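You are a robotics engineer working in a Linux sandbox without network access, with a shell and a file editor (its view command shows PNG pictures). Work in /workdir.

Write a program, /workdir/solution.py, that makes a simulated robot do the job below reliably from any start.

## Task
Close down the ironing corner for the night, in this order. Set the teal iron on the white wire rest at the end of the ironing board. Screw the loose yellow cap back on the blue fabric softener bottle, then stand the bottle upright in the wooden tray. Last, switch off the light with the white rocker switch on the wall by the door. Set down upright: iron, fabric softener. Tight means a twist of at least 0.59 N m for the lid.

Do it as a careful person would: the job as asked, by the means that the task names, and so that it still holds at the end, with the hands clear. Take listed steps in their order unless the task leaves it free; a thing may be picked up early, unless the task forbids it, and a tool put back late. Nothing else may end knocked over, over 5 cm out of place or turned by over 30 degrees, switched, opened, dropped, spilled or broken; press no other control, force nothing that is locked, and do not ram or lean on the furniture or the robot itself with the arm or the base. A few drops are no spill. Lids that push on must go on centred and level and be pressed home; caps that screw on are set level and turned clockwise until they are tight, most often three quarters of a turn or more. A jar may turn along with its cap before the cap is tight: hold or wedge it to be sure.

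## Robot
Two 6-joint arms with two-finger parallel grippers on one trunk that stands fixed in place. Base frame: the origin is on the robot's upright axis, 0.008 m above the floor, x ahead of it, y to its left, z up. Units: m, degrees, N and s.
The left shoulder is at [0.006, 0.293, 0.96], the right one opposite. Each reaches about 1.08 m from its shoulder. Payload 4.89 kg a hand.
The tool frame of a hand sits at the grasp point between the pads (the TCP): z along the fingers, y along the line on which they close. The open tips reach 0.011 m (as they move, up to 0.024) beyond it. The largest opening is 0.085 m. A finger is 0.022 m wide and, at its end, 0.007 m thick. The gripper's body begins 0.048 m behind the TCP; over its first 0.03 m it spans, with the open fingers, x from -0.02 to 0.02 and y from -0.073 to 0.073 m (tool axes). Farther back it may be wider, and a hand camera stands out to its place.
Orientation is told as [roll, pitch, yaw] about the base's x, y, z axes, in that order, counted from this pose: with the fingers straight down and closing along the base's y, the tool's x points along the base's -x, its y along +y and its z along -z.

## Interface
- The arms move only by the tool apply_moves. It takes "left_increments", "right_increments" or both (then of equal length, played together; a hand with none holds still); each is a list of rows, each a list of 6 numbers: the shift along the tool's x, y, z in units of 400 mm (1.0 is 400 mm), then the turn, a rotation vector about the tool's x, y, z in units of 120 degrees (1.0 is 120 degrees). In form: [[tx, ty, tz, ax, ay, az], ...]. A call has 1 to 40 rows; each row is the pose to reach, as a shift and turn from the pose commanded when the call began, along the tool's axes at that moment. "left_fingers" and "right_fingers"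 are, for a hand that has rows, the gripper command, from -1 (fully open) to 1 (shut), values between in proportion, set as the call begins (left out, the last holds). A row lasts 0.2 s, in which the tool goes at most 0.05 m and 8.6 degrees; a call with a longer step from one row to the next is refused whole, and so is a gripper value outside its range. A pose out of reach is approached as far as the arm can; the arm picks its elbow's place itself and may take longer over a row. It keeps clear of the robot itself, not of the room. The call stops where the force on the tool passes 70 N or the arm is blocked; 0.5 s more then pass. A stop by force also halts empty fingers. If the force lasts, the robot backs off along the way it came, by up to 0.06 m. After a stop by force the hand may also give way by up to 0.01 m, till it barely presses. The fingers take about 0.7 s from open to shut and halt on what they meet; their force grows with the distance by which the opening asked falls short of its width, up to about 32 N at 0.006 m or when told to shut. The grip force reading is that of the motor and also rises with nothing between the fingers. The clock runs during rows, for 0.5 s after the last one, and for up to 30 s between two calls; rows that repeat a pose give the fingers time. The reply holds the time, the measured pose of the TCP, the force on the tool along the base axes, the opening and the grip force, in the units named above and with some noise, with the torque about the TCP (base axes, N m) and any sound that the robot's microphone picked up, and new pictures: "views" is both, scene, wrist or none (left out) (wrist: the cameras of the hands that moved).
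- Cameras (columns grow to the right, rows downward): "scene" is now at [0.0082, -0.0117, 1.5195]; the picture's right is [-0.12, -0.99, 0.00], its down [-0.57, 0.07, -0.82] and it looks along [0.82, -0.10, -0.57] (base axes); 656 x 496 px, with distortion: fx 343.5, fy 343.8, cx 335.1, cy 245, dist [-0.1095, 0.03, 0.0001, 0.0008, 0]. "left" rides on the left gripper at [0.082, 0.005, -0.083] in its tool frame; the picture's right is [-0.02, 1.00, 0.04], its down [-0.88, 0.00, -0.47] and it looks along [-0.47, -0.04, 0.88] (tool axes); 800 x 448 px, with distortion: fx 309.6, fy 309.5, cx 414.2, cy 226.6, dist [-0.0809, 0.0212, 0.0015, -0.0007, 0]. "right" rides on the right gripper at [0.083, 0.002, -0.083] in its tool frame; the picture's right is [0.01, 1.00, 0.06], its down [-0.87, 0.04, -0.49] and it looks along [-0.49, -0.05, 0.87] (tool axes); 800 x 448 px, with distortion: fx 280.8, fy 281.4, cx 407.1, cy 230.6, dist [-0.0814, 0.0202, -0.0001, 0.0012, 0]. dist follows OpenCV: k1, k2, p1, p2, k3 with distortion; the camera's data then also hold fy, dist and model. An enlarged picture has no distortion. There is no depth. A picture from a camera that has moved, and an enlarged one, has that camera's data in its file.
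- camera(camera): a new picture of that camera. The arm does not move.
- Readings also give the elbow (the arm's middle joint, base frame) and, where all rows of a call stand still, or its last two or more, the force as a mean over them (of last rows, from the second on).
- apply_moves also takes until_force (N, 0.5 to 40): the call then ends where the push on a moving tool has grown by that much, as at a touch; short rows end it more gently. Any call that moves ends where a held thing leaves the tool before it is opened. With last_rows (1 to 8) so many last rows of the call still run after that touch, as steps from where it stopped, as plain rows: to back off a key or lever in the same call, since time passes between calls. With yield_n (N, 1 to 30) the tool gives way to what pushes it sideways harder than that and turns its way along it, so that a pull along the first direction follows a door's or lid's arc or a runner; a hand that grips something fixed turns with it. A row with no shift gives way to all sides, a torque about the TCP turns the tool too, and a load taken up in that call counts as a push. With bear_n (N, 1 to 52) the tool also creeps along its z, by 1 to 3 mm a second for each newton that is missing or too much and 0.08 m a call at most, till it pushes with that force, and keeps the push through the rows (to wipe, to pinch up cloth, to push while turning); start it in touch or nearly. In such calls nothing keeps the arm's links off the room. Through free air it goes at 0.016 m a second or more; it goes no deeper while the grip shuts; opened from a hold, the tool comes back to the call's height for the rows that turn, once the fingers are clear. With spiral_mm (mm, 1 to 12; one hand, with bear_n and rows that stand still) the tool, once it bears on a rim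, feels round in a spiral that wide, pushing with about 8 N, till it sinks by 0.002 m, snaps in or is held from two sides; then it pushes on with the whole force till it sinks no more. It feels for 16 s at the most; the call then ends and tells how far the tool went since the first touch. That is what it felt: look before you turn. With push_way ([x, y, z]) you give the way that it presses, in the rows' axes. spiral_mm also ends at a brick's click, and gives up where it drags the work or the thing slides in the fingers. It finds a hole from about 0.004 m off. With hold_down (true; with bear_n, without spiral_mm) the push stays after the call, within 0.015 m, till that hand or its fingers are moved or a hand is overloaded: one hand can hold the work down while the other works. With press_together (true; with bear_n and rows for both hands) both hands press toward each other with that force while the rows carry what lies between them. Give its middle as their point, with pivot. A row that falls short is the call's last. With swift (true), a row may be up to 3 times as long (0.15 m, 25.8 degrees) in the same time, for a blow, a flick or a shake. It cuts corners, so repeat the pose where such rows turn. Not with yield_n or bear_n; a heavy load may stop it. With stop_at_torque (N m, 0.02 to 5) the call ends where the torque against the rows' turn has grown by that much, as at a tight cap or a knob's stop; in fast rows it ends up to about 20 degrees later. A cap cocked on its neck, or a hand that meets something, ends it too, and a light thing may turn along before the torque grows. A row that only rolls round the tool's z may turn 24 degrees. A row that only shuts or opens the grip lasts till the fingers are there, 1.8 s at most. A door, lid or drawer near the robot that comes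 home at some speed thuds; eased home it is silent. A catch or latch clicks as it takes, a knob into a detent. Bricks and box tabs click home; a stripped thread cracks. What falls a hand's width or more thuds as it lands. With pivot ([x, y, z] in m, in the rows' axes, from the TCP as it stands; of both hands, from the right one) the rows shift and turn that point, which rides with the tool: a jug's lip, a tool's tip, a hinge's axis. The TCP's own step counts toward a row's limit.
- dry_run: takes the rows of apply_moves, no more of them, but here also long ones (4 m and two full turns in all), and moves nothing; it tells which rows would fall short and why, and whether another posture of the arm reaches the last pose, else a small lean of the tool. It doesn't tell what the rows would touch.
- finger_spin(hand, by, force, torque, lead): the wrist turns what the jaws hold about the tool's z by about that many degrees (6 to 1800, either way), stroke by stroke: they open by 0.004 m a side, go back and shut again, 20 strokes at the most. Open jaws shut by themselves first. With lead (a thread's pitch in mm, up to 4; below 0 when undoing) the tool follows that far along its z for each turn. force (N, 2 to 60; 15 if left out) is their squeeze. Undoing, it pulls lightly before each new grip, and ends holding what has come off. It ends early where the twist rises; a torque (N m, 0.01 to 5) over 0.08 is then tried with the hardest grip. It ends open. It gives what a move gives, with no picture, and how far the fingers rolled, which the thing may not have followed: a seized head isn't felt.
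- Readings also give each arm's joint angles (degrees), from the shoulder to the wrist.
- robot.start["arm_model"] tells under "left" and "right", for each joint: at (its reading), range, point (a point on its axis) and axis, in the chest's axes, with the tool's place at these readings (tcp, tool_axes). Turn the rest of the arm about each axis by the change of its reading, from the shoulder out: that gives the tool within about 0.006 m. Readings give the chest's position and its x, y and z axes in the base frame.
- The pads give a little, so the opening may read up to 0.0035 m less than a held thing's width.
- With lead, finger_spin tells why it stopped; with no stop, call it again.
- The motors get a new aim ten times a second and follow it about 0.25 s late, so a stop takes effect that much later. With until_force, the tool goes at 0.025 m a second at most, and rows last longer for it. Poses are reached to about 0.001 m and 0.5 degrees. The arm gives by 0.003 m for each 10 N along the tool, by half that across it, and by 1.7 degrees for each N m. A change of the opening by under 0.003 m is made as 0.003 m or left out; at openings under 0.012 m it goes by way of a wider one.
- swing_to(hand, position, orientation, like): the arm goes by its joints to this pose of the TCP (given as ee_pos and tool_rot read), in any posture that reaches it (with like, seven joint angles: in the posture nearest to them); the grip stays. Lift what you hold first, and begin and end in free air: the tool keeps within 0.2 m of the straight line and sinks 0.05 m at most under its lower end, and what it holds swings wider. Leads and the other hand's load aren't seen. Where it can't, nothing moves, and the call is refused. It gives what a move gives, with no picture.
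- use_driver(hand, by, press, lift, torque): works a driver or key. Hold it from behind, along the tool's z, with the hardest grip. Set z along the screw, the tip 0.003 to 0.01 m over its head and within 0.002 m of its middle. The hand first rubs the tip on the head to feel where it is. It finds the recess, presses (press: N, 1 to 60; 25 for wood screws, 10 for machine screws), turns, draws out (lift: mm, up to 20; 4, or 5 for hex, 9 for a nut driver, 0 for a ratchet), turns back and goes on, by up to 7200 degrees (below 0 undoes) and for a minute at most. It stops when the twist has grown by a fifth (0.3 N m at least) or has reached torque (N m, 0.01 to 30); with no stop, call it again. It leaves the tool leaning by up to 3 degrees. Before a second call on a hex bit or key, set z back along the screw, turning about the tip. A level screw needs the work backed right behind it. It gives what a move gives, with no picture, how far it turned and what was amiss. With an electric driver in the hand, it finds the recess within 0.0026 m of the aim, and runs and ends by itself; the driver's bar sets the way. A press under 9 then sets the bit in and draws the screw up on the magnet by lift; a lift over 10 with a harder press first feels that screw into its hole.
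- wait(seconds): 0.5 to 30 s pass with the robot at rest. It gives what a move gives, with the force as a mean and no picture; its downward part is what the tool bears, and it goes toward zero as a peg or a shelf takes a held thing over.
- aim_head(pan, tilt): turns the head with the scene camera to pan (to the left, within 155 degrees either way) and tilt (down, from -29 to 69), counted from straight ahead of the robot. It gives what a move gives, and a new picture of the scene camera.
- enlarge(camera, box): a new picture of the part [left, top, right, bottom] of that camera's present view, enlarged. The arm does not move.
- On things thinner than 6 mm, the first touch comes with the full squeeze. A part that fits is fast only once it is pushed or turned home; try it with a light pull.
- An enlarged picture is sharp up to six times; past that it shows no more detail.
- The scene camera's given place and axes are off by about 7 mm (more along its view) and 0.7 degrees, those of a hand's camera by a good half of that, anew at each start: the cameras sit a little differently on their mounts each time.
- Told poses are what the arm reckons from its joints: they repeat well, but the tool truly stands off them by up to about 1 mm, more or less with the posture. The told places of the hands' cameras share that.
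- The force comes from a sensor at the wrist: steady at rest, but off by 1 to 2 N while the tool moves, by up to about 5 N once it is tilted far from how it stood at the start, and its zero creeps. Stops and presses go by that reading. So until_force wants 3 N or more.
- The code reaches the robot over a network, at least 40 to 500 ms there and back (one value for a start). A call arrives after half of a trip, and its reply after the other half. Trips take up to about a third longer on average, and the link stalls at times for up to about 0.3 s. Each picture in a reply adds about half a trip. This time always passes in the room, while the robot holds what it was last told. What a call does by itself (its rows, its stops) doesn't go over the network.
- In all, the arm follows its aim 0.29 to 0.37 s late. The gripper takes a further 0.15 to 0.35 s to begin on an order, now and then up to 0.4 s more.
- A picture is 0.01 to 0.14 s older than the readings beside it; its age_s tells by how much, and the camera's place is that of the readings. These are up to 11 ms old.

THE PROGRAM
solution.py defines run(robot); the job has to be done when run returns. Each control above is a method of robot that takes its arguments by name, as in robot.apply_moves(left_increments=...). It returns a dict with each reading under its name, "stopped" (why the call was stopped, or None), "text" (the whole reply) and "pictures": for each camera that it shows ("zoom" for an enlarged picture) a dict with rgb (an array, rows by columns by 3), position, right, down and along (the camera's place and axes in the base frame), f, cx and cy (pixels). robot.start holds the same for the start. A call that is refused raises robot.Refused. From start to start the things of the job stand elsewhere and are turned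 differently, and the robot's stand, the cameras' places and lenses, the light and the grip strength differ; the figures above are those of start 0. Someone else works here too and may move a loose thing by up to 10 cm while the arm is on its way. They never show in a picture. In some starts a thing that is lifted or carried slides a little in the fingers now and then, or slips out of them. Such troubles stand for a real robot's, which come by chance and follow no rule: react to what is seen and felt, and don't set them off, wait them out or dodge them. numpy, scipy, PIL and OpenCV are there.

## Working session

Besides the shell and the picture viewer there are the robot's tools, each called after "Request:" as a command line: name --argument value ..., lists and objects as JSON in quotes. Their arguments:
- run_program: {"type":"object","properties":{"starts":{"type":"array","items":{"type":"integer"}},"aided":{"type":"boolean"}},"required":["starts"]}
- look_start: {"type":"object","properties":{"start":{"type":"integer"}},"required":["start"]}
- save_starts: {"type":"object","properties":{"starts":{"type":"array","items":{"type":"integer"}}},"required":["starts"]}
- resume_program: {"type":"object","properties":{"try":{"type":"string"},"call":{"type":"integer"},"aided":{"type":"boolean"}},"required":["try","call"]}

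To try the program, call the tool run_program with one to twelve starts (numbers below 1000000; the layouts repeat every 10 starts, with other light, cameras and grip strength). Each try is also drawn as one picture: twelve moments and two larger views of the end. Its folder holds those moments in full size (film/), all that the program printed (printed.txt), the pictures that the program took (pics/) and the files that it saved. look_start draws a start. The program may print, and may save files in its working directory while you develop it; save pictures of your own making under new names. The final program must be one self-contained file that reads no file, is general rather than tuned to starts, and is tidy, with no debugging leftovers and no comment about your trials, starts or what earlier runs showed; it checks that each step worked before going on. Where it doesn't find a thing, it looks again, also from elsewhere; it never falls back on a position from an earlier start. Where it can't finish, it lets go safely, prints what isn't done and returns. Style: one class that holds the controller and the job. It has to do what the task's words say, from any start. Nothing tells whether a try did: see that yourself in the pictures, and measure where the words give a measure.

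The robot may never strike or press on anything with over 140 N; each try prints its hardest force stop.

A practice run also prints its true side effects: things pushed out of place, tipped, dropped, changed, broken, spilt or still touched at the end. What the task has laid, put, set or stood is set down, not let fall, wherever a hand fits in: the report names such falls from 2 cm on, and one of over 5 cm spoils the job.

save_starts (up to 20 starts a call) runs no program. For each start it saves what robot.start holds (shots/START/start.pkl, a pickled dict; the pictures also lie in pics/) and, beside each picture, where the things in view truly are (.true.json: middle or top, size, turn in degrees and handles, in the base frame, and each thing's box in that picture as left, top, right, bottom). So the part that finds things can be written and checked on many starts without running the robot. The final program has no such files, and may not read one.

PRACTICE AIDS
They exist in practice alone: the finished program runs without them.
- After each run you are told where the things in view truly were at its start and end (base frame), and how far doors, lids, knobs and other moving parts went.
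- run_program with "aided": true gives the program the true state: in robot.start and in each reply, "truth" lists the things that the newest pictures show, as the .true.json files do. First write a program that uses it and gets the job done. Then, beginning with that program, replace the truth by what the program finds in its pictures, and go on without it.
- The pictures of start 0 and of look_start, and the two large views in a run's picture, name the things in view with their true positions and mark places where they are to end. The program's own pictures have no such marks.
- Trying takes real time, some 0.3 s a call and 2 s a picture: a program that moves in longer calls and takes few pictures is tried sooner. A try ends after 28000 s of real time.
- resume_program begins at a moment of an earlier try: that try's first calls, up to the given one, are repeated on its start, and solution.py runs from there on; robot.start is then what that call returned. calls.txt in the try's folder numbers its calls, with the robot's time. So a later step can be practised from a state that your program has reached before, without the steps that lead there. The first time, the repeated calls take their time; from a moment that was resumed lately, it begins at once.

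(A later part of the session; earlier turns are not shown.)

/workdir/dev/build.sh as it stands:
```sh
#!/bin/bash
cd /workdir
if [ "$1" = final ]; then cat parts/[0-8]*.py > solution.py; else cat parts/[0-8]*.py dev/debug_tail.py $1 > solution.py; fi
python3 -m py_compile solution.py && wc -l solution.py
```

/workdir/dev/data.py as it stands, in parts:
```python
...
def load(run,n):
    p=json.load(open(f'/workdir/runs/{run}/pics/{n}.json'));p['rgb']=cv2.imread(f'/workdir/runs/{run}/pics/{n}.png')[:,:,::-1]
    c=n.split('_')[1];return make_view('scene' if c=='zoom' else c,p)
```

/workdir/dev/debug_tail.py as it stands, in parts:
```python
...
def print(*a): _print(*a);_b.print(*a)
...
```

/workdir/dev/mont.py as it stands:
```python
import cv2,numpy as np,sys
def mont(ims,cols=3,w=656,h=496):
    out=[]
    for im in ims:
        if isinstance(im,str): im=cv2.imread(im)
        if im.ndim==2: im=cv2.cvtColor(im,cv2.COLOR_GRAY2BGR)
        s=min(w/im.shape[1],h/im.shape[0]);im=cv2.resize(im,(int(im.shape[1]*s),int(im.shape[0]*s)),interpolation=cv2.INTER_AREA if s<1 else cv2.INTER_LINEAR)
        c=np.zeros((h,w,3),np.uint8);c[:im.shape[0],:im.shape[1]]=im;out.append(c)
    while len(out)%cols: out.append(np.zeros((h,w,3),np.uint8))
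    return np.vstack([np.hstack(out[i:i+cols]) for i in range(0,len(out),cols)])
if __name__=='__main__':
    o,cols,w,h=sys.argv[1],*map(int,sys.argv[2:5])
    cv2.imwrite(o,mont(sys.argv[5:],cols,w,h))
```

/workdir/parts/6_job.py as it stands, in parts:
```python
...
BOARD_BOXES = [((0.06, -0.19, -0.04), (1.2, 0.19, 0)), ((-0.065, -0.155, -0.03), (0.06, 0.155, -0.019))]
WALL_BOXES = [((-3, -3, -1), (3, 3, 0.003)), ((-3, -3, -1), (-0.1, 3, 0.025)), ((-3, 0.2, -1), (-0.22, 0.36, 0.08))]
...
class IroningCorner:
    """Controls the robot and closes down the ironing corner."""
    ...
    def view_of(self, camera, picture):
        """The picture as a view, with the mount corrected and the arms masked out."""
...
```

```bash
cd /workdir; cat dev/data.py; cat dev/slides.py; cat dev/show.py; cat dev/debug*.py 2>/dev/null; ls runs | tail -30
```

```text
import glob,pickle,json,time,sys
sys.path.insert(0,'/workdir/dev')
from mont import mont
exec(''.join(open(f).read() for f in sorted(glob.glob('/workdir/parts/[0-8]*.py'))))
np.set_printoptions(precision=2,suppress=True,linewidth=200)
def truth(s):
    T={}
    for c in ['scene','left','right']:
        for t in json.load(open(f'/workdir/shots/{s%10}/pics/000_{c}.true.json'))['things']:
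            T.setdefault(t['name'],t)
    return T
def views_of(run,cal=True):
    P,T=pickle.load(open(f'/workdir/runs/{run}/pics.pkl','rb'))
    V=[]
    for p in P:
        v=make_view([c for c in MOUNT_SPREAD if p['tag'].startswith(c)][0],p);v['tag']=p['tag'];v['state']=p['state'];V.append(v)
    if cal:
        M=pickle.load(open('/workdir/dev/mounts.pkl','rb'))[int(run.split('start')[1])]
        for v in V: v['pose']=v['told']@M[v['camera']]
    return V
def true_board(T):
    r=T['ironing board iron rest'];a=T['laundry light switch']['axis']
    return pose(np.array(r['top'])+[0,0,0.019],(r['yaw']+np.degrees(np.arctan2(a[1],a[0])))/2)
def true_pose(t): return pose(t['centre'][:2]+[t['foot_top_z'][0]],t['yaw'])
def m6(M): return np.r_[M[:3,3]*1000,Rotation.from_matrix(M[:3,:3]).as_rotvec(degrees=True)]
def draw(V,name,th,margin=0.015,cols=5,w=320,h=260,out='v/a.png'):
    ims=[]
    for v in V:
        pts=apply(th['pose'],COLOURED[name]*th['size']);px=project(v,pts)[0]
        if not in_frame(v,px).any(): continue
        K=3;im=cv2.resize(v['rgb'][:,:,::-1],None,fx=K,fy=K);px=(px+.5)*K
        cv2.polylines(im,[cv2.convexHull(px.astype(np.int32))],True,(0,0,255),1)
        for p in (patch(v,name,pts,margin) or {'edge':[]})['edge']: cv2.circle(im,tuple(((p+.5)*K).astype(int)),2,(0,255,0),-1)
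        a=np.maximum(px.min(0)-40,0).astype(int);b=(px.max(0)+40).astype(int)
        ims.append(im[a[1]:b[1],a[0]:b[0]])
    cv2.imwrite(out,mont(ims,cols,w,h))
def load(run,n):
    p=json.load(open(f'/workdir/runs/{run}/pics/{n}.json'));p['rgb']=cv2.imread(f'/workdir/runs/{run}/pics/{n}.png')[:,:,::-1]
    c=n.split('_')[1];return make_view('scene' if c=='zoom' else c,p)
exec(open('dev/data.py').read())
N={'iron':0.029,'fabric softener':0.042,'lid':0.049}
for run in sorted(glob.glob(f'runs/{sys.argv[1]}_*')):
    L=pickle.load(open(run+'/log.pkl','rb'));print(run);held={};last={}
    for i,(c,k,r) in enumerate(L):
        if not isinstance(r,dict): continue
        t=r.get('truth');T={x['name']:x for x in ((t['things'] if isinstance(t,dict) else t) or [])}
        for n,x in T.items():
            p=x.get('centre',x.get('top'))
            if n in last and (n in N or 'tray' in n) and not held and norm(np.subtract(p,last[n])[:2])>0.012: print('   MOVED',i,n,last[n],p)
            last[n]=p
        if 'left_ee_pos' not in r: continue
        for h in HANDS:
            tool=twist(np.r_[r[h+'_ee_pos'],Rotation.from_euler('xyz',r[h+'_tool_rot'],degrees=True).as_rotvec()])@pose(nod=180)
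            if k.get(h+'_fingers')==1:
                n=min(N,key=lambda n:abs(N[n]-r[h+'_grip_width']));held[h]=[n,None,r['time_s'],0]
            if k.get(h+'_fingers')==-1: held.pop(h,None)
            if h in held and held[h][0] in T:
                x=T[held[h][0]];rel=apply(inv(tool),x['centre'])*1000;tl=x.get('tilt',0)
                if held[h][1] is None: held[h][1]=rel
                if norm(rel-held[h][1])>3.5 or abs(tl-held[h][3])>2 or (r.get('stopped') and k.get('until_force') in (None,5)):
                    print('  ',i,held[h][0],f"t+{r['time_s']-held[h][2]:.1f}",(rel-held[h][1]).round(1),'tilt',tl,'F',r[h+'_ft_force'],'w',r[h+'_grip_width'],r[h+'_finger_force'],(r.get('stopped') or '')[:100],r.get('heard',''));held[h][1]=rel;held[h][3]=tl
exec(open('dev/data.py').read())
run,a,b,h=sys.argv[1:5];L=pickle.load(open(f'runs/{run}/log.pkl','rb'))
for i in range(int(a),min(int(b)+1,len(L))):
    c,k,r=L[i]
    if not isinstance(r,dict): print(i,c,r);continue
    t=r.get('truth');T={x['name']:x for x in ((t['things'] if isinstance(t,dict) else t) or [])}
    print(i,c[:6],{x:(len(y) if 'incr' in x else y) for x,y in k.items()},r.get('time_s'),r.get(h+'_ee_pos'),'F',r.get(h+'_ft_force'),'T',r.get(h+'_wrist_torque'),r.get(h+'_grip_width'),r.get(h+'_finger_force'),[(T[n]['centre'],T[n].get('yaw'),T[n].get('tilt')) for n in sys.argv[5:] if n in T],(r.get('stopped') or '')[:60],r.get('heard',''))


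# ---- development only
import builtins as _b
_out=[]
def _print(*a): _out.append(' '.join(map(str,a)))
def print(*a): _print(*a);_b.print(*a)
import time as _t, pickle as _p, traceback as _tb
_N={'iron':'iron','bottle':'fabric softener','cap':'lid','tray':'guest amenity tray'}
class _Proxy:
    def __init__(s,robot):
        s._r=robot;s.start=robot.start;s.Refused=robot.Refused;s.log=[('start',{},s.slim(robot.start))];s.T={};s.n=0;s.note(robot.start)
    def slim(s,r):
        r=dict(r);r['pictures']={k:dict(p,rgb=None) for k,p in (r.get('pictures') or {}).items()};return r
    def note(s,r):
        t=r.get('truth')
        for x in ((t['things'] if isinstance(t,dict) else t) or []):
            o=s.T.get(x['name']);s.T[x['name']]=x
            if o and x['name'] in _N.values() and not (x['name']=='lid' and s.job.cap_tight) and 'centre' in x and 'centre' in o and (norm(np.subtract(x['centre'],o['centre']))>0.004 or abs(x.get('tilt',0)-o.get('tilt',0))>2):
                _print('      TRUE',x['name'],o['centre'],'->',x['centre'],'yaw',o.get('yaw'),x.get('yaw'),'tilt',x.get('tilt'))
    def __getattr__(s,name):
        def f(**k):
            s.n+=1
            try: r=getattr(s._r,name)(**k)
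            except s.Refused as e:
                s.log.append((name,k,str(e)));_print('   #',s.n,'REFUSED',e);raise
            s.log.append((name,k,s.slim(r)));s.note(r)
            h=k.get('hand') or ('left' if 'left_increments' in k else 'right')
            extra={a:b for a,b in r.items() if not a.startswith(('left','right','chest','head','pict','truth','text','time','stopp'))}
            if name in('camera','enlarge'): return r
            if r.get('stopped') or extra or name=='finger_spin' or (name=='apply_moves' and len(k)>1):
                _print('   #',s.n,r.get('time_s'),h,{a:b for a,b in k.items() if 'incr' not in a},r.get(h+'_ee_pos'),'F',r.get(h+'_ft_force'),'w',r.get(h+'_grip_width'),(r.get('stopped') or '')[:110],extra or '')
            return r
        return f
def _report(job,px,tag):
    out=[]
    for n,th in job.things.items():
        t=px.T.get(_N[n])
        if t:
            c=np.array(t.get('centre',t.get('top')),float);B=job.body(n);e=apply(th['pose'],UP*B[:,2].max()/2);e[2]=apply(th['pose'],B)[:,2].min()
            c[2]=t['foot_top_z'][0] if 'foot_top_z' in t else c[2]-.006
            out.append(f"{n} {((e-c)*1000).round(1)} {0 if n=='cap' else (yaw_of(th['pose'])-t['yaw']+90)%(360 if n=='iron' else 180)-90:.0f}d m{th.get('match',0):.2f}")
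        else: out.append(f"{n} {(apply(inv(job.board),th['pose'][:3,3])*1000).round()} {yaw_of(inv(job.board)@th['pose']):.0f}d t{tilt_of(th['pose']):.0f} m{th.get('match',0):.2f}")
    _print('     ',tag,' | '.join(out))
def _instrument(job,px):
    def wrap(name):
        f=getattr(job,name)
        def g(*a,**k):
            t0=_t.process_time()
            if name not in('observe','plan_move'): _print(' >',name,[x for x in a if isinstance(x,str)],'call',px.n)
            r=f(*a,**k)
            if name=='observe': _report(job,px,f"#{px.n} "+' '.join(n[0]+('!MOVED' if d else '') for n,d in sorted(r.items())))
            if name=='survey': _report(job,px,str({n:t['size'].round(3).tolist()[:2] for n,t in job.things.items()}))
            if name=='plan_move':
                B=inv(job.board);_print('      plan',a[0],r[0],'grasp',Rotation.from_matrix((B@job.things[a[0]]['pose']@r[1])[:3,:3]).as_euler('ZXY',degrees=True).round(),'goal',(B@r[2])[:3,3].round(3),round(yaw_of(B@r[2])),f'{_t.process_time()-t0:.1f}s')
            return r
        setattr(job,name,g)
    for n in ('survey','rest_iron','close_bottle','seat_cap','tighten_cap','stow_bottle','switch_off','take','lift','set_down','observe','plan_move','side_views','check_load','right_cap','right_thing'):
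        if hasattr(job,n): wrap(n)
def run(robot):
    np.set_printoptions(precision=3,suppress=True,linewidth=200)
    px=_Proxy(robot);t0=_t.process_time()
    try:
        job=IroningCorner(px);_instrument(job,px);px.job=job;globals()['_job']=job
        if '_hook' in globals(): _hook(job,px)
        job.run()
    finally:
        print('cpu',round(_t.process_time()-t0),'calls',px.n,'pictures',sum(len(r['pictures']) for _,_,r in px.log if isinstance(r,dict)))
        if getattr(robot,'offline',False) is True: _b.print('\n'.join(_out))
        else:
            _p.dump(px.log,open('log.pkl','wb'));open('debug.txt','w').write('\n'.join(_out)+'\n')
            _p.dump({k:getattr(job,k,None) for k in ('mounts','board','switch','things')},open('job.pkl','wb'))
010_start8
010_start9
013_start2
013_start3
014_start3
014_start4
015_start20
015_start21
015_start22
015_start23
015_start24
015_start25
015_start26
015_start27
015_start28
015_start29
015_start30
015_start31
016_start1040
016_start26
016_start41
016_start42
016_start43
016_start44
016_start45
016_start46
016_start47
016_start48
016_start49
016_start50051
```

```bash
cd /workdir; dev/build.sh
```

```text
1198 solution.py
```

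Request:
run_program --starts '[45,48]' --aided true

```text
start 45: the program ran to its end; ended at 444 s after 228 calls; force stops 0; side effects: none; picture: runs/017_start45/film.png
truly, at the start (base frame, m): iron middle [0.583, -0.01, 0.95], turned -36.0 degrees; ironing board iron rest top [0.482, -0.126, 0.856], turned 43.0 degrees; fabric softener middle [0.799, -0.041, 1.006], turned 38.0 degrees; guest amenity tray top [0.961, 0.38, 0.881], turned -21.0 degrees; laundry light switch middle [0.667, -0.36, 1.196], turned to 12.0 degrees (shut -12.0, open 12.0)
truly, at the end (base frame, m): iron middle [0.473, -0.129, 0.932], turned -47.0 degrees; fabric softener middle [0.959, 0.379, 1.012], turned -24.0 degrees; guest amenity tray top [0.961, 0.38, 0.881], turned -21.0 degrees; laundry light switch middle [0.667, -0.36, 1.195], turned to -12.0 degrees (shut -12.0, open 12.0)
truly, parts that move: laundry light switch turns from -12 (shut) to 12 (open) degrees: 12 at the start, -12 to 12 on the way, -12 at the end; iron heat dial turns from 0 (shut) to 270 (open) degrees: 0 at the start, 0 to 0 on the way, 0 at the end; laundry door knob turns from 0 (shut) to 50 (open) degrees: -0 at the start, -0 to -0 on the way, -0 at the end
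Trying to screw the cap on the bottle: the hands don't both get at the bottle.
The ironing corner is closed down.
cpu 28 calls 228 pictures 80

start 48: the program ran to its end; ended at 404 s after 213 calls; force stops 0; side effects: none; picture: runs/017_start48/film.png
truly, at the start (base frame, m): iron middle [0.612, 0.003, 0.955], turned 93.0 degrees; ironing board iron rest top [0.459, -0.072, 0.86], turned 41.0 degrees; fabric softener middle [0.818, 0.186, 1.011], turned -32.0 degrees; guest amenity tray top [0.963, 0.447, 0.885], turned -150.0 degrees; laundry light switch middle [0.583, -0.402, 1.201], turned to 12.0 degrees (shut -12.0, open 12.0)
truly, at the end (base frame, m): iron middle [0.453, -0.077, 0.937], turned 130.0 degrees; fabric softener middle [0.966, 0.445, 1.017], turned -148.0 degrees; guest amenity tray top [0.963, 0.447, 0.885], turned -150.0 degrees; laundry light switch middle [0.583, -0.402, 1.2], turned to -12.0 degrees (shut -12.0, open 12.0)
truly, parts that move: laundry light switch turns from -12 (shut) to 12 (open) degrees: 12 at the start, -12 to 12 on the way, -12 at the end; iron heat dial turns from 0 (shut) to 270 (open) degrees: 0 at the start, 0 to 0 on the way, 0 at the end; laundry door knob turns from 0 (shut) to 50 (open) degrees: -0 at the start, -0 to -0 on the way, -0 at the end
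The ironing corner is closed down.
cpu 25 calls 213 pictures 70
```

```bash
cd /workdir; cut -c1-230 runs/017_start45/debug.txt
```

```text
 > survey [] call 0
      {'iron': [1.007, 1.007], 'bottle': [1.004, 1.004], 'cap': [1.004, 1.004], 'tray': [1.06, 0.969]} iron [ 0.5 -1.3  0.5] 0d m0.89 | bottle [0.2 0.1 2.9] -0d m0.89 | cap [-0.4 -1.2  0.4] 0d m0.89 | tray [-1.8 -1.4  0.2] -1d m0.
      #37 b c i t iron [ 0.5 -1.3  0.9] 0d m0.91 | bottle [0.2 0.1 5.9] -0d m0.88 | cap [-0.4 -1.2  0.9] 0d m0.95 | tray [-1.8 -1.4  0.9] -1d m0.96
 > rest_iron [] call 37
      #38 b c i t iron [ 0.5 -1.3  0.9] 0d m0.91 | bottle [0.2 0.1 5.9] -0d m0.87 | cap [-0.4 -1.2  0.9] 0d m0.94 | tray [-1.8 -1.4  0.9] -1d m0.96
 > take ['iron'] call 38
      plan iron right grasp [-79.   0. 180.] goal [-0.008  0.    -0.019] -90 0.0s
      #44 b c i t iron [ 1.2 -1.5  0.9] -0d m0.93 | bottle [0.2 0.1 5.9] -0d m0.93 | cap [-0.4 -1.2  0.9] 0d m0.95 | tray [-1.8 -1.4  0.9] -1d m0.96
   # 45 91.9 right {'until_force': 6} [0.5922, -0.018, 1.0558] F [0.0, 0.2, 0.5] w 0.0852  
      #48 b c i t iron [ 1.2 -1.5  0.9] -0d m0.94 | bottle [0.2 0.1 5.9] -0d m0.94 | cap [-0.4 -1.2  0.9] 0d m0.95 | tray [-1.8 -1.4  0.9] -1d m0.94
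   # 49 97.7 right {'until_force': 6} [0.5922, -0.0181, 1.0007] F [0.4, 0.1, 0.5] w 0.0852  
      #52 b c i t iron [ 1.2 -1.5  0.9] -0d m0.94 | bottle [0.2 0.1 5.9] -0d m0.71 | cap [-0.4 -1.2  0.9] 0d m0.95 | tray [-1.8 -1.4  0.9] -1d m0.96
   # 53 101.6 right {'right_fingers': 1.0} [0.593, -0.0171, 1.0009] F [0.6, 1.1, 0.6] w 0.0292  
 > lift ['right'] call 53
      TRUE iron [0.583, -0.01, 0.95] -> [0.582, -0.01, 0.969] yaw -36.0 -36.0 tilt 0
      TRUE iron [0.582, -0.01, 0.97] -> [0.473, -0.129, 0.969] yaw -36.0 -47.0 tilt 0
   # 56 111.8 right {'until_force': 5} [0.482, -0.139, 1.02] F [0.0, 0.6, -12.3] w 0.0292  
      #59 b c t iron [ 2.3 -2.8  2.9] -0d m0.94 | bottle [0.2 0.1 5.9] -0d m0.90 | cap [-0.4 -1.2  0.9] 0d m0.95 | tray [-1.8 -1.4  0.9] -1d m0.96
 > set_down ['right'] call 59
      TRUE iron [0.473, -0.129, 0.969] -> [0.474, -0.13, 0.932] yaw -47.0 -47.0 tilt 0
   # 60 116.9 right {'until_force': 13.5} [0.4826, -0.1385, 0.9827] F [0.2, 0.0, -11.8] w 0.0292 stopped in row 13 (right hand): the force on the tool changed by as much as was asked; the commanded pose now  
   # 62 120.1 right {'right_fingers': -1.0} [0.4822, -0.1383, 0.9828] F [-0.1, 0.4, 0.4] w 0.0852  
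      #66 b c i t iron [ 0.4 -1.7  1.9] -0d m0.91 | bottle [0.2 0.1 5.9] -0d m0.97 | cap [-0.4 -1.2  0.9] 0d m0.95 | tray [-1.8 -1.4  0.9] -1d m0.96
      #69 b c i t iron [ 0.4 -1.7  1.9] -0d m0.89 | bottle [0.2 0.1 5.9] -0d m0.96 | cap [-0.4 -1.2  0.9] 0d m0.93 | tray [-1.8 -1.4  0.9] -1d m0.95
 > close_bottle [] call 69
      #70 b c i t iron [ 0.4 -1.7  1.9] -0d m0.89 | bottle [0.2 0.1 5.9] -0d m0.96 | cap [-0.4 -1.2  0.9] 0d m0.93 | tray [-1.8 -1.4  0.9] -1d m0.95
      #71 b c i t iron [ 0.4 -1.7  1.9] -0d m0.89 | bottle [0.2 0.1 5.9] -0d m0.96 | cap [-0.4 -1.2  0.9] 0d m0.93 | tray [-1.8 -1.4  0.9] -1d m0.95
 > take ['bottle'] call 71
      plan bottle right grasp [-35.   0. 160.] goal [0.15  0.105 0.   ] -15 0.4s
      #77 b c i t iron [ 0.4 -1.7  1.9] -0d m0.88 | bottle [-2.2 -0.1  5.9] 1d m0.94 | cap [-0.4 -1.2  0.9] 0d m0.93 | tray [-1.8 -1.4  0.9] -1d m0.95
   # 78 147.9 right {'until_force': 6} [0.7781, -0.0438, 1.1763] F [1.0, -0.3, 1.3] w 0.0852  
      #81 b c i t iron [ 0.4 -1.7  1.9] -0d m0.87 | bottle [-2.2 -0.1  5.9] 1d m0.95 | cap [-0.4 -1.2  0.9] 0d m0.94 | tray [-1.8 -1.4  0.9] -1d m0.96
   # 82 153.7 right {'until_force': 6} [0.7967, -0.0405, 1.1246] F [0.9, -0.3, 1.5] w 0.0852  
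      #85 b c i t iron [ 0.4 -1.7  1.9] -0d m0.87 | bottle [-2.2 -0.1  5.9] 1d m0.95 | cap [-0.4 -1.2  0.9] 0d m0.94 | tray [-1.8 -1.4  0.9] -1d m0.96
   # 86 158.2 right {'right_fingers': 1.0} [0.7968, -0.0409, 1.1248] F [0.8, -0.2, 1.6] w 0.0424  
 > lift ['right'] call 86
      TRUE fabric softener [0.799, -0.04, 1.006] -> [0.798, -0.041, 1.019] yaw 38.0 36.0 tilt 0
      TRUE fabric softener [0.799, -0.041, 1.019] -> [0.52, 0.052, 1.018] yaw 36.0 26.0 tilt 0
   # 89 173.7 right {'until_force': 5} [0.5192, 0.0521, 1.1433] F [1.1, -0.3, -7.1] w 0.0424  
      #92 c i t iron [ 0.4 -1.7  1.9] -0d m0.84 | bottle [-1.8 -0.3 13.9] 2d m0.95 | cap [-0.4 -1.2  0.9] 0d m0.94 | tray [-1.8 -1.4  0.9] -1d m0.95
 > set_down ['right'] call 92
      TRUE fabric softener [0.521, 0.053, 1.019] -> [0.521, 0.053, 1.006] yaw 26.0 26.0 tilt 0
   # 93 177.7 right {'until_force': 10.2} [0.519, 0.0525, 1.1316] F [0.8, 0.0, -3.4] w 0.0424 stopped in row 7 (right hand): the force on the tool changed by as much as was asked; the commanded pose now l 
   # 95 180.7 right {'right_fingers': -1.0} [0.5186, 0.0515, 1.1314] F [1.2, -0.2, 1.6] w 0.0848  
      #99 b c i t iron [ 0.4 -1.7  1.9] -0d m0.88 | bottle [-2.  -0.4  5.9] 0d m0.91 | cap [-0.4 -1.2  0.9] 0d m0.93 | tray [-1.8 -1.4  0.9] -1d m0.94
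 > take ['bottle'] call 99
Trying to screw the cap on the bottle: the hands don't both get at the bottle.
      #102 b c i t iron [ 0.4 -1.7  1.9] -0d m0.88 | bottle [-2.  -0.4  5.9] 0d m0.93 | cap [-0.4 -1.2  0.9] 0d m0.95 | tray [-1.8 -1.4  0.9] -1d m0.95
 > close_bottle [] call 102
      #103 b c i t iron [ 0.4 -1.7  1.9] -0d m0.89 | bottle [-2.  -0.4  5.9] 0d m0.93 | cap [-0.4 -1.2  0.9] 0d m0.95 | tray [-1.8 -1.4  0.9] -1d m0.95
      #104 b c i t iron [ 0.4 -1.7  1.9] -0d m0.88 | bottle [-2.  -0.4  5.9] 0d m0.93 | cap [-0.4 -1.2  0.9] 0d m0.95 | tray [-1.8 -1.4  0.9] -1d m0.95
 > take ['bottle'] call 104
      #111 b c i t iron [ 0.4 -1.7  1.9] -0d m0.76 | bottle [-0.2  0.1  5.9] -4d m0.93 | cap [-0.4 -1.2  0.9] 0d m0.94 | tray [-1.8 -1.4  0.9] -1d m0.93
   # 112 207.8 right {'until_force': 6} [0.4561, 0.0274, 1.0403] F [2.3, -2.9, 4.1] w 0.0852  
      #115 b c i t iron [ 0.4 -1.7  1.9] -0d m0.79 | bottle [-0.2  0.1  5.9] -4d m0.96 | cap [-0.4 -1.2  0.9] 0d m0.92 | tray [-1.8 -1.4  0.9] -1d m0.92
   # 116 213.6 right {'until_force': 6} [0.5039, 0.048, 1.0219] F [2.6, -1.6, 3.8] w 0.0848  
      #119 b c i!MOVED t iron [-7.  -7.5  1.9] -11d m0.82 | bottle [-0.2  0.1  5.9] -4d m0.88 | cap [-0.4 -1.2  0.9] 0d m0.95 | tray [-1.8 -1.4  0.9] -1d m0.93
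      #121 b c i!MOVED t iron [-6.1 -8.9  1.9] 5d m0.81 | bottle [-0.2  0.1  5.9] -4d m0.89 | cap [-0.4 -1.2  0.9] 0d m0.94 | tray [-1.8 -1.4  0.9] -1d m0.96
      #125 b c t iron [-6.1 -8.9  1.9] 5d m0.81 | bottle [0.1 0.3 5.9] -3d m0.94 | cap [-0.4 -1.2  0.9] 0d m0.89 | tray [-1.8 -1.4  0.9] -1d m0.92
   # 126 224.4 right {'until_force': 6} [0.4561, 0.0273, 1.0402] F [2.6, -2.1, 4.0] w 0.0848  
      #129 b c i t iron [-6.1 -8.9  1.9] 5d m0.79 | bottle [0.1 0.3 5.9] -3d m0.96 | cap [-0.4 -1.2  0.9] 0d m0.92 | tray [-1.8 -1.4  0.9] -1d m0.93
   # 130 230.2 right {'until_force': 6} [0.504, 0.047, 1.0215] F [2.5, -1.7, 3.9] w 0.0848  
      #133 b c i t iron [-6.1 -8.9  1.9] 5d m0.69 | bottle [0.1 0.3 5.9] -3d m0.88 | cap [-0.4 -1.2  0.9] 0d m0.94 | tray [-1.8 -1.4  0.9] -1d m0.94
   # 134 234.4 right {'right_fingers': 1.0} [0.5037, 0.0466, 1.0216] F [2.3, -2.5, 4.3] w 0.0636  
 > side_views ['left', 'bottle'] call 134
 > take ['cap'] call 143
      #151 c i t iron [-6.1 -8.9  1.9] 5d m0.69 | bottle [1.1 0.3 5.9] -3d m0.88 | cap [-0.8 -0.   0.9] 0d m0.94 | tray [-1.8 -1.4  0.9] -1d m0.98
   # 152 265.5 left {'until_force': 6} [0.662, 0.1793, 0.9578] F [0.2, -0.4, -0.3] w 0.0852  
      #155 c i t iron [-6.1 -8.9  1.9] 5d m0.69 | bottle [1.1 0.3 5.9] -3d m0.88 | cap [-0.8 -0.   0.9] 0d m0.95 | tray [-1.8 -1.4  0.9] -1d m0.97
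   # 156 271.2 left {'until_force': 6} [0.6617, 0.1795, 0.9023] F [0.3, 0.1, 0.3] w 0.0852  
      #159 c i iron [-6.1 -8.9  1.9] 5d m0.69 | bottle [1.1 0.3 5.9] -3d m0.88 | cap [-0.8 -0.   0.9] 0d m0.95 | tray [-1.8 -1.4  0.9] -1d m0.97
   # 160 275.7 left {'left_fingers': 1.0} [0.6616, 0.1794, 0.9025] F [0.1, 0.1, 0.2] w 0.0492  
 > seat_cap ['left'] call 160
      TRUE lid [0.662, 0.18, 0.893] -> [0.662, 0.179, 1.182] yaw 43.0 43.0 tilt 0
      TRUE lid [0.662, 0.179, 1.182] -> [0.521, 0.056, 1.182] yaw 43.0 28.0 tilt 0
      TRUE lid [0.521, 0.056, 1.179] -> [0.522, 0.056, 1.156] yaw 28.0 28.0 tilt 0
   # 164 288.8 left {'until_force': 4} [0.5214, 0.0555, 1.1651] F [-0.1, -0.4, 0.6] w 0.0492 stopped in row 9 (left hand): the force on the tool changed by as much as was asked; the commanded pose now li 
      TRUE lid [0.522, 0.056, 1.156] -> [0.521, 0.054, 1.126] yaw 28.0 28.0 tilt 0
   # 166 295.8 left {'bear_n': 10, 'spiral_mm': 6} [0.5203, 0.054, 1.1357] F [0.5, -0.1, 0.8] w 0.0492 stopped in row 5 (left hand): it sank and bears again, or is held from two sides; the commanded pose is now th {'the left tool 
   # 168 299.8 left {'bear_n': 10} [0.5202, 0.054, 1.1357] F [-0.1, 0.6, 10.6] w 0.0492  
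 > tighten_cap ['left'] call 169
   # 170 329.2 left {'hand': 'left', 'by': 900, 'force': 15, 'torque': 0.8, 'lead': 3} [0.5205, 0.0536, 1.1333] F [0.4, -0.1, -1.0] w 0.0732 the twist at the wrist rose to the torque asked for {'fingers rolled': 248.0, 'strokes': 
   # 172 331.9 left {'left_fingers': -1.0} [0.5205, 0.0536, 1.1332] F [0.2, -0.4, -0.6] w 0.0852  
   # 176 340.6 right {'right_fingers': -1.0} [0.5041, 0.0471, 1.0217] F [2.2, -2.1, 3.7] w 0.0852  
      #180 b i!MOVED t iron [ 1.  -2.   1.9] -0d m0.88 | bottle [1.1 0.3 5.9] -0d m0.93 | tray [-1.8 -1.4  0.9] -1d m0.96
 > stow_bottle [] call 180
      #181 b i t iron [ 1.  -2.   1.9] -0d m0.88 | bottle [1.1 0.3 5.9] -0d m0.92 | tray [-1.8 -1.4  0.9] -1d m0.95
      #182 b i t iron [ 1.  -2.   1.9] -0d m0.88 | bottle [1.1 0.3 5.9] -0d m0.93 | tray [-1.8 -1.4  0.9] -1d m0.95
 > take ['bottle'] call 182
      plan bottle left grasp [-35.   0. 140.] goal [0.694 0.043 0.006] -64 0.3s
      #188 b i t iron [ 1.  -2.   1.9] -0d m0.88 | bottle [-1.5 -0.6  5.9] -2d m0.94 | tray [-1.8 -1.4  0.9] -1d m0.92
   # 189 362.7 left {'until_force': 6} [0.4836, 0.0488, 1.1676] F [-3.3, -0.9, -2.3] w 0.0852  
      #192 b i t iron [ 1.  -2.   1.9] -0d m0.88 | bottle [-1.5 -0.6  5.9] -2d m0.93 | tray [-1.8 -1.4  0.9] -1d m0.92
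   # 193 368.4 left {'until_force': 6} [0.5187, 0.0536, 1.1248] F [-3.7, -1.1, -2.4] w 0.0852  
      #196 b i t iron [ 1.  -2.   1.9] -0d m0.88 | bottle [-1.5 -0.6  5.9] -2d m0.93 | tray [-1.8 -1.4  0.9] -1d m0.93
   # 197 372.9 left {'left_fingers': 1.0} [0.5187, 0.0535, 1.1251] F [-3.3, 0.3, -2.0] w 0.0492  
 > lift ['left'] call 197
      TRUE fabric softener [0.52, 0.054, 1.006] -> [0.521, 0.053, 1.026] yaw 23.0 23.0 tilt 0
      TRUE fabric softener [0.521, 0.054, 1.026] -> [0.521, 0.054, 1.047] yaw 22.0 22.0 tilt 0
   # 200 377.7 left {'until_force': 5} [0.5187, 0.0535, 1.1661] F [-3.6, -0.9, -11.5] w 0.0492  
      TRUE fabric softener [0.521, 0.054, 1.047] -> [0.741, 0.217, 1.05] yaw 22.0 0.0 tilt 1
   # 201 389.7 left {'until_force': 5} [0.7394, 0.216, 1.1689] F [-3.4, -0.3, -10.6] w 0.0492  
      TRUE fabric softener [0.741, 0.217, 1.05] -> [0.96, 0.378, 1.053] yaw 0.0 -22.0 tilt 1
   # 202 401.7 left {'until_force': 5} [0.9597, 0.3788, 1.1715] F [-2.1, 0.5, -10.6] w 0.0488  
      #205 i t iron [ 1.  -2.   1.9] -0d m0.87 | bottle [-0.8  0.6  6.9] 0d m0.93 | tray [-1.8 -1.4  0.9] -1d m0.95
 > set_down ['left'] call 205
      TRUE fabric softener [0.96, 0.378, 1.053] -> [0.96, 0.378, 1.013] yaw -22.0 -23.0 tilt 1
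   # 206 406.9 left {'until_force': 9.0} [0.9588, 0.3788, 1.1315] F [-2.8, 1.0, -6.8] w 0.0488 stopped in row 13 (left hand): the force on the tool changed by as much as was asked; the commanded pose now l 
   # 208 409.9 left {'left_fingers': -1.0} [0.959, 0.3787, 1.1315] F [-2.1, 0.7, -1.9] w 0.0848  
      #212 b i t iron [ 1.  -2.   1.9] -0d m0.87 | bottle [-0.1 -0.2  5.9] 0d m0.97 | tray [-1.8 -1.4  0.9] -1d m0.95
      #215 b i t iron [ 1.  -2.   1.9] -0d m0.88 | bottle [-0.1 -0.2  5.9] 0d m0.96 | tray [-1.8 -1.4  0.9] -1d m0.95
 > switch_off [] call 215
   # 217 422.9 right {'right_fingers': 1.0} [0.3198, -0.2215, 1.4593] F [0.3, -0.4, 0.9] w 0.0  
   # 222 433.1 right {'until_force': 12} [0.6416, -0.3447, 1.1873] F [0.0, 1.3, 3.2] w 0.0 stopped in row 10 (right hand): the force on the tool changed by as much as was asked; the commanded pose now  {'heard': 'click'}
   # 226 438.4 right {'right_fingers': -1.0} [0.5892, -0.2886, 1.1884] F [1.9, -0.7, 3.5] w 0.0848  
The ironing corner is closed down.
cpu 28 calls 228 pictures 80
```

```bash
cd /workdir; cut -c1-200 runs/017_start48/debug.txt | head -50
```

```text
 > survey [] call 0
      {'iron': [1.003, 1.003], 'bottle': [1.003, 1.003], 'cap': [0.995, 0.995], 'tray': [0.927, 1.009]} iron [-0.4  0.9  2.3] 1d m0.90 | bottle [0.4 0.9 4.3] 1d m0.94 | cap [0.7 1.2 2.7] 0d m0.87 | tr
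      #37 b c i t iron [-0.4  0.9  1.2] 1d m0.93 | bottle [0.4 0.9 6.2] 1d m0.97 | cap [0.7 1.2 1.2] 0d m0.96 | tray [-0.7  0.1  1.2] 0d m0.97
 > rest_iron [] call 37
      #38 b c i t iron [-0.4  0.9  1.2] 1d m0.93 | bottle [0.4 0.9 6.2] 1d m0.97 | cap [0.7 1.2 1.2] 0d m0.95 | tray [-0.7  0.1  1.2] 0d m0.97
 > take ['iron'] call 38
      plan iron left grasp [-127.    0.  180.] goal [-0.008  0.    -0.019] 90 0.0s
      #44 b c i t iron [ 0.3 -0.1  1.2] 0d m0.94 | bottle [0.4 0.9 6.2] 1d m0.95 | cap [0.7 1.2 1.2] 0d m0.96 | tray [-0.7  0.1  1.2] 0d m0.97
   # 45 85.8 left {'until_force': 6} [0.6114, 0.0129, 1.0597] F [-0.3, -0.2, 0.0] w 0.0851  
      #48 b c i t iron [ 0.3 -0.1  1.2] 0d m0.96 | bottle [0.4 0.9 6.2] 1d m0.91 | cap [0.7 1.2 1.2] 0d m0.95 | tray [-0.7  0.1  1.2] 0d m0.97
   # 49 90.9 left {'until_force': 6} [0.6116, 0.0128, 1.0041] F [0.0, -0.3, 0.6] w 0.0851  
      #52 b c i t iron [ 0.3 -0.1  1.2] 0d m0.96 | bottle [0.4 0.9 6.2] 1d m0.75 | cap [0.7 1.2 1.2] 0d m0.95 | tray [-0.7  0.1  1.2] 0d m0.97
   # 53 94.5 left {'left_fingers': 1.0} [0.6114, 0.0128, 1.0042] F [-0.7, -0.4, 0.6] w 0.0291  
 > lift ['left'] call 53
      TRUE iron [0.612, 0.003, 0.955] -> [0.612, 0.003, 0.975] yaw 93.0 93.0 tilt 0
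      TRUE iron [0.612, 0.003, 0.975] -> [0.454, -0.077, 0.975] yaw 93.0 130.0 tilt 0
   # 56 105.1 left {'until_force': 5} [0.4474, -0.0689, 1.0245] F [-0.2, 0.1, -11.8] w 0.0291  
      #59 b c iron [-0.5  0.1  1.2] 1d m0.96 | bottle [0.4 0.9 6.2] 1d m0.06 | cap [0.7 1.2 1.2] 0d m0.78 | tray [-0.7  0.1  1.2] 0d m0.97
 > set_down ['left'] call 59
      TRUE iron [0.454, -0.077, 0.975] -> [0.454, -0.077, 0.937] yaw 130.0 130.0 tilt 1
   # 60 109.7 left {'until_force': 13.799999999999999} [0.4477, -0.0692, 0.9855] F [0.2, -1.1, -11.2] w 0.0291 stopped in row 13 (left hand): the force on the tool changed by as much as was asked; the
   # 62 112.9 left {'left_fingers': -1.0} [0.4473, -0.0695, 0.9858] F [-0.7, -0.3, 0.4] w 0.0851  
      #66 b c i t iron [1.2 0.8 1.2] 1d m0.95 | bottle [0.4 0.9 6.2] 1d m0.94 | cap [0.7 1.2 1.2] 0d m0.93 | tray [-0.7  0.1  1.2] 0d m0.95
      #69 b c i t iron [1.2 0.8 1.2] 1d m0.94 | bottle [0.4 0.9 6.2] 1d m0.97 | cap [0.7 1.2 1.2] 0d m0.91 | tray [-0.7  0.1  1.2] 0d m0.96
 > close_bottle [] call 69
      #70 b c i t iron [1.2 0.8 1.2] 1d m0.95 | bottle [0.4 0.9 6.2] 1d m0.97 | cap [0.7 1.2 1.2] 0d m0.91 | tray [-0.7  0.1  1.2] 0d m0.96
      #71 b c i t iron [1.2 0.8 1.2] 1d m0.95 | bottle [0.4 0.9 6.2] 1d m0.97 | cap [0.7 1.2 1.2] 0d m0.91 | tray [-0.7  0.1  1.2] 0d m0.96
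 > take ['bottle'] call 71
      plan bottle left grasp [-12.   0. 160.] goal [ 0.185 -0.07   0.   ] -165 0.4s
      #77 b c i t iron [1.2 0.8 1.2] 1d m0.94 | bottle [-0.8  0.6  6.2] -0d m0.94 | cap [0.7 1.2 1.2] 0d m0.91 | tray [-0.7  0.1  1.2] 0d m0.96
   # 78 140.8 left {'until_force': 6} [0.8009, 0.1776, 1.1804] F [-0.5, -0.8, 0.4] w 0.0851  
      #81 b c i t iron [1.2 0.8 1.2] 1d m0.94 | bottle [-0.8  0.6  6.2] -0d m0.95 | cap [0.7 1.2 1.2] 0d m0.90 | tray [-0.7  0.1  1.2] 0d m0.96
   # 82 145.9 left {'until_force': 6} [0.8169, 0.1866, 1.1287] F [0.1, -1.0, 0.5] w 0.0851  
      #85 b c i t iron [1.2 0.8 1.2] 1d m0.95 | bottle [-0.8  0.6  6.2] -0d m0.95 | cap [0.7 1.2 1.2] 0d m0.90 | tray [-0.7  0.1  1.2] 0d m0.96
   # 86 150.1 left {'left_fingers': 1.0} [0.8169, 0.1857, 1.1289] F [0.3, -3.4, 2.9] w 0.0424  
 > lift ['left'] call 86
      TRUE fabric softener [0.818, 0.186, 1.011] -> [0.817, 0.187, 1.03] yaw -32.0 -32.0 tilt 0
      TRUE fabric softener [0.817, 0.187, 1.03] -> [0.645, -0.004, 1.03] yaw -32.0 -124.0 tilt 0
   # 89 163.8 left {'until_force': 5} [0.6451, -0.004, 1.1484] F [0.3, 0.0, -8.4] w 0.0424  
      #92 c i t iron [1.2 0.8 1.2] 1d m0.92 | bottle [ 0.4 -0.   7.2] -0d m0.95 | cap [0.7 1.2 1.2] 0d m0.93 | tray [-0.7  0.1  1.2] 0d m0.96
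 > set_down ['left'] call 92
      TRUE fabric softener [0.645, -0.004, 1.03] -> [0.645, -0.004, 1.011] yaw -124.0 -124.0 tilt 0
   # 93 167.5 left {'until_force': 9.9} [0.645, -0.0038, 1.1291] F [-0.5, -0.8, -4.7] w 0.0424 stopped in row 9 (left hand): the force on the tool changed by as much as was asked; the commanded pose n
   # 95 170.1 left {'left_fingers': -1.0} [0.6451, -0.0042, 1.1289] F [0.6, -0.6, -0.1] w 0.0851  
      #99 b c i t iron [1.2 0.8 1.2] 1d m0.90 | bottle [1.4 1.  6.2] -1d m0.94 | cap [0.7 1.2 1.2] 0d m0.94 | tray [-0.7  0.1  1.2] 0d m0.97
 > take ['bottle'] call 99
      #108 b c i t iron [1.2 0.8 1.2] 1d m0.94 | bottle [0.1 1.3 6.2] 1d m0.98 | cap [0.7 1.2 1.2] 0d m0.93 | tray [-0.7  0.1  1.2] 0d m0.97
   # 109 192.9 right {'until_force': 6} [0.6069, -0.0612, 1.0447] F [-1.2, -2.1, 1.7] w 0.0851  
      #112 b c i t iron [1.2 0.8 1.2] 1d m0.94 | bottle [0.1 1.3 6.2] 1d m0.97 | cap [0.7 1.2 1.2] 0d m0.94 | tray [-0.7  0.1  1.2] 0d m0.97
   # 113 198.1 right {'until_force': 6} [0.6343, -0.0178, 1.0256] F [-1.4, -1.3, 1.7] w 0.0851  
```

```bash
cd /workdir; ls runs/017_start45/pics | tr '\n' ' ' | sed 's/[0-9_a-z]*\.json//g'; head -5 runs/017_start45/calls.txt; cat dev/mont.py
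```

```text
 000_left.png  000_right.png  000_scene.png  004_left.png  009_left.png  013_left.png  019_left.png  022_left.png  026_right.png  030_right.png  035_right.png  040_right.png  044_right.png  045_scene.png  046_zoom.png  048_zoom.png  049_zoom.png  055_right.png  056_zoom.png  060_right.png  061_zoom.png  065_right.png  066_zoom.png  074_right.png  075_zoom.png  082_right.png  083_zoom.png  087_zoom.png  088_zoom.png  089_zoom.png  095_right.png  096_zoom.png  100_right.png  101_zoom.png  104_right.png  105_zoom.png  113_right.png  114_zoom.png  121_right.png  122_zoom.png  125_zoom.png  126_zoom.png  127_zoom.png  134_right.png  135_zoom.png  139_right.png  140_zoom.png  143_right.png  144_zoom.png  146_zoom.png  150_right.png  151_zoom.png  154_right.png  155_zoom.png  159_right.png  160_zoom.png  165_left.png  171_left.png  179_left.png  180_zoom.png  183_left.png  184_zoom.png  187_left.png  189_zoom.png  213_zoom.png  214_zoom.png  215_zoom.png  220_left.png  221_zoom.png  224_left.png  225_zoom.png  229_left.png  230_zoom.png  239_left.png  240_zoom.png  247_left.png  248_zoom.png  251_zoom.png  252_zoom.png  262_zoom.png 1 3.9 s apply_moves
2 5.0 s wait
3 5.2 s camera
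4 8.8 s apply_moves
5 12.2 s apply_moves
import cv2,numpy as np,sys
def mont(ims,cols=3,w=656,h=496):
    out=[]
    for im in ims:
        if isinstance(im,str): im=cv2.imread(im)
        if im.ndim==2: im=cv2.cvtColor(im,cv2.COLOR_GRAY2BGR)
        s=min(w/im.shape[1],h/im.shape[0]);im=cv2.resize(im,(int(im.shape[1]*s),int(im.shape[0]*s)),interpolation=cv2.INTER_AREA if s<1 else cv2.INTER_LINEAR)
        c=np.zeros((h,w,3),np.uint8);c[:im.shape[0],:im.shape[1]]=im;out.append(c)
    while len(out)%cols: out.append(np.zeros((h,w,3),np.uint8))
    return np.vstack([np.hstack(out[i:i+cols]) for i in range(0,len(out),cols)])
if __name__=='__main__':
    o,cols,w,h=sys.argv[1],*map(int,sys.argv[2:5])
    cv2.imwrite(o,mont(sys.argv[5:],cols,w,h))
```

```bash
cd /workdir; P=runs/017_start45/pics; python3 dev/mont.py v/a.png 2 720 420 $P/143_right.png $P/144_zoom.png $P/146_zoom.png $P/151_zoom.png
```

```text
(no output)
```

View /workdir/v/a.png

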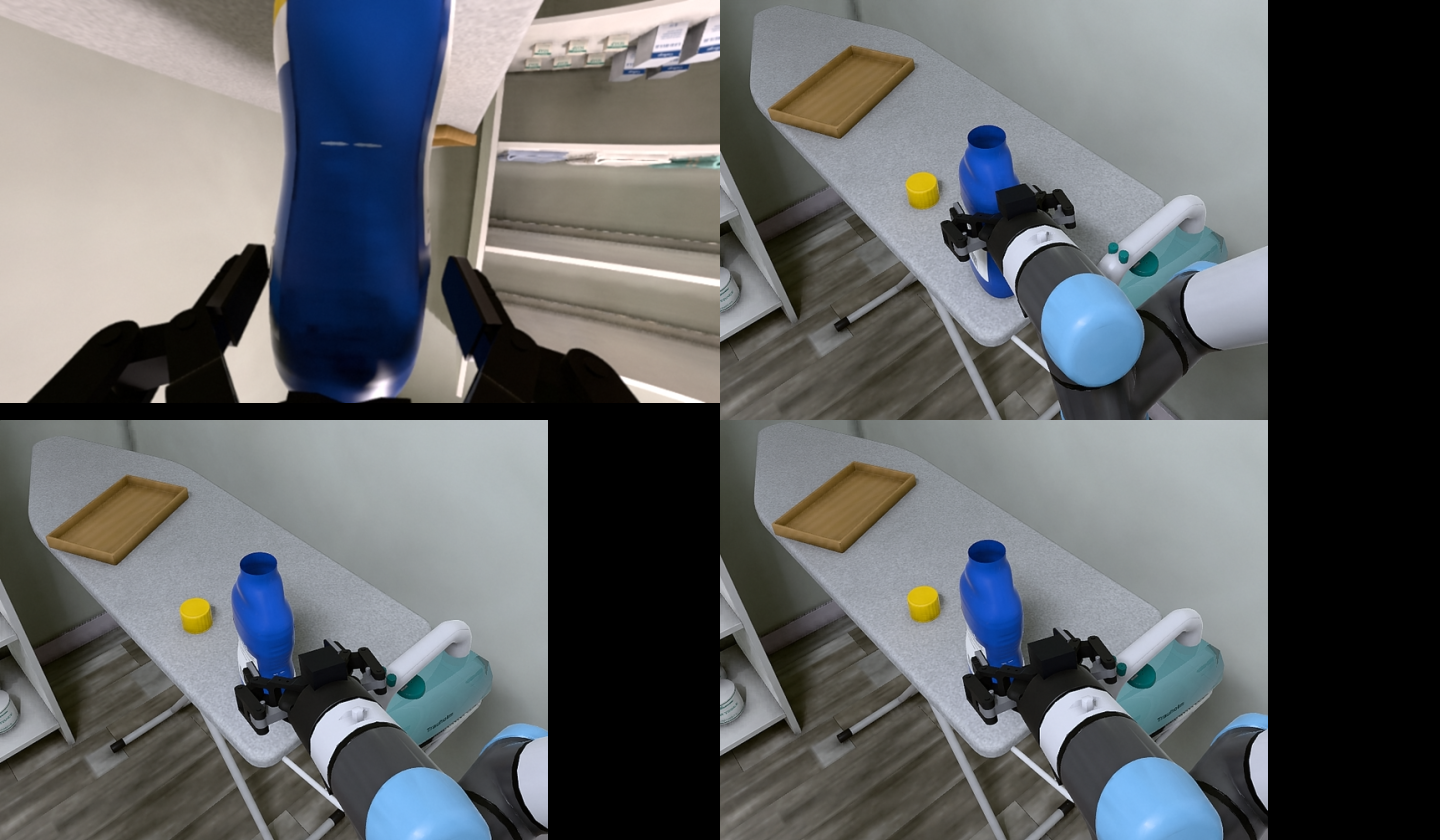

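```bash
cd /workdir; cat > dev/replay.py <<'E'
exec(open('/workdir/dev/data.py').read())
NAMES={'iron':'iron','bottle':'fabric softener','cap':'lid','tray':'guest amenity tray'}
def replay(run):
    "job, and a list of (call index, view maker, truth so far, state)"
    L=pickle.load(open(f'runs/{run}/log.pkl','rb'));J=pickle.load(open(f'runs/{run}/job.pkl','rb'))
    files=[f for f in sorted(glob.glob(f'runs/{run}/pics/*.png')) if '/000_' not in f]
    class R: pass
    r=R();r.start=dict(L[0][2],pictures={});r.Refused=KeyError
    job=IroningCorner(r);job.__dict__.update(J)
    job.boxes += [(job.board, *box) for box in BOARD_BOXES];job.walls += [(job.switch, *box) for box in WALL_BOXES]
    out=[];T={};state=L[0][2];k=0
    for i,(c,a,rep) in enumerate(L):
        if not isinstance(rep,dict): continue
        t=rep.get('truth');T=dict(T,**{x['name']:x for x in ((t['things'] if isinstance(t,dict) else t) or [])})
        if 'left_ee_pos' in rep: state=rep
        if i==0: continue
        for cam,p in rep['pictures'].items():
            if k>=len(files): break
            f=files[k];k+=1;assert cam in f,(cam,f)
            def mk(f=f,p=p,cam=cam,state=state):
                job.state=state;v=job.view_of('scene' if cam=='zoom' else cam,dict(p,rgb=cv2.imread(f)[:,:,::-1]));v['file']=f;return v
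            out.append((i,cam,mk,T,state))
    return job,out
def paint(v):
    im=v['rgb'][:,:,::-1].copy()//2
    for n,c in {'dark':(60,60,60),'iron':(0,127,0),'bottle':(127,0,0),'cap':(0,127,127),'tray':(0,0,127)}.items(): im[v['masks'][n]]+=np.uint8(c)
    return im
E
cat > /tmp/a.py <<'E'
exec(open('dev/replay.py').read())
job,P=replay('017_start45');print(len(P))
ims=[paint(mk()) for i,c,mk,T,s in P if i in(118,119,121,125)]
cv2.imwrite('v/a.png',mont(ims,2,720,420))
E
python3 /tmp/a.py
```

```text
77
```

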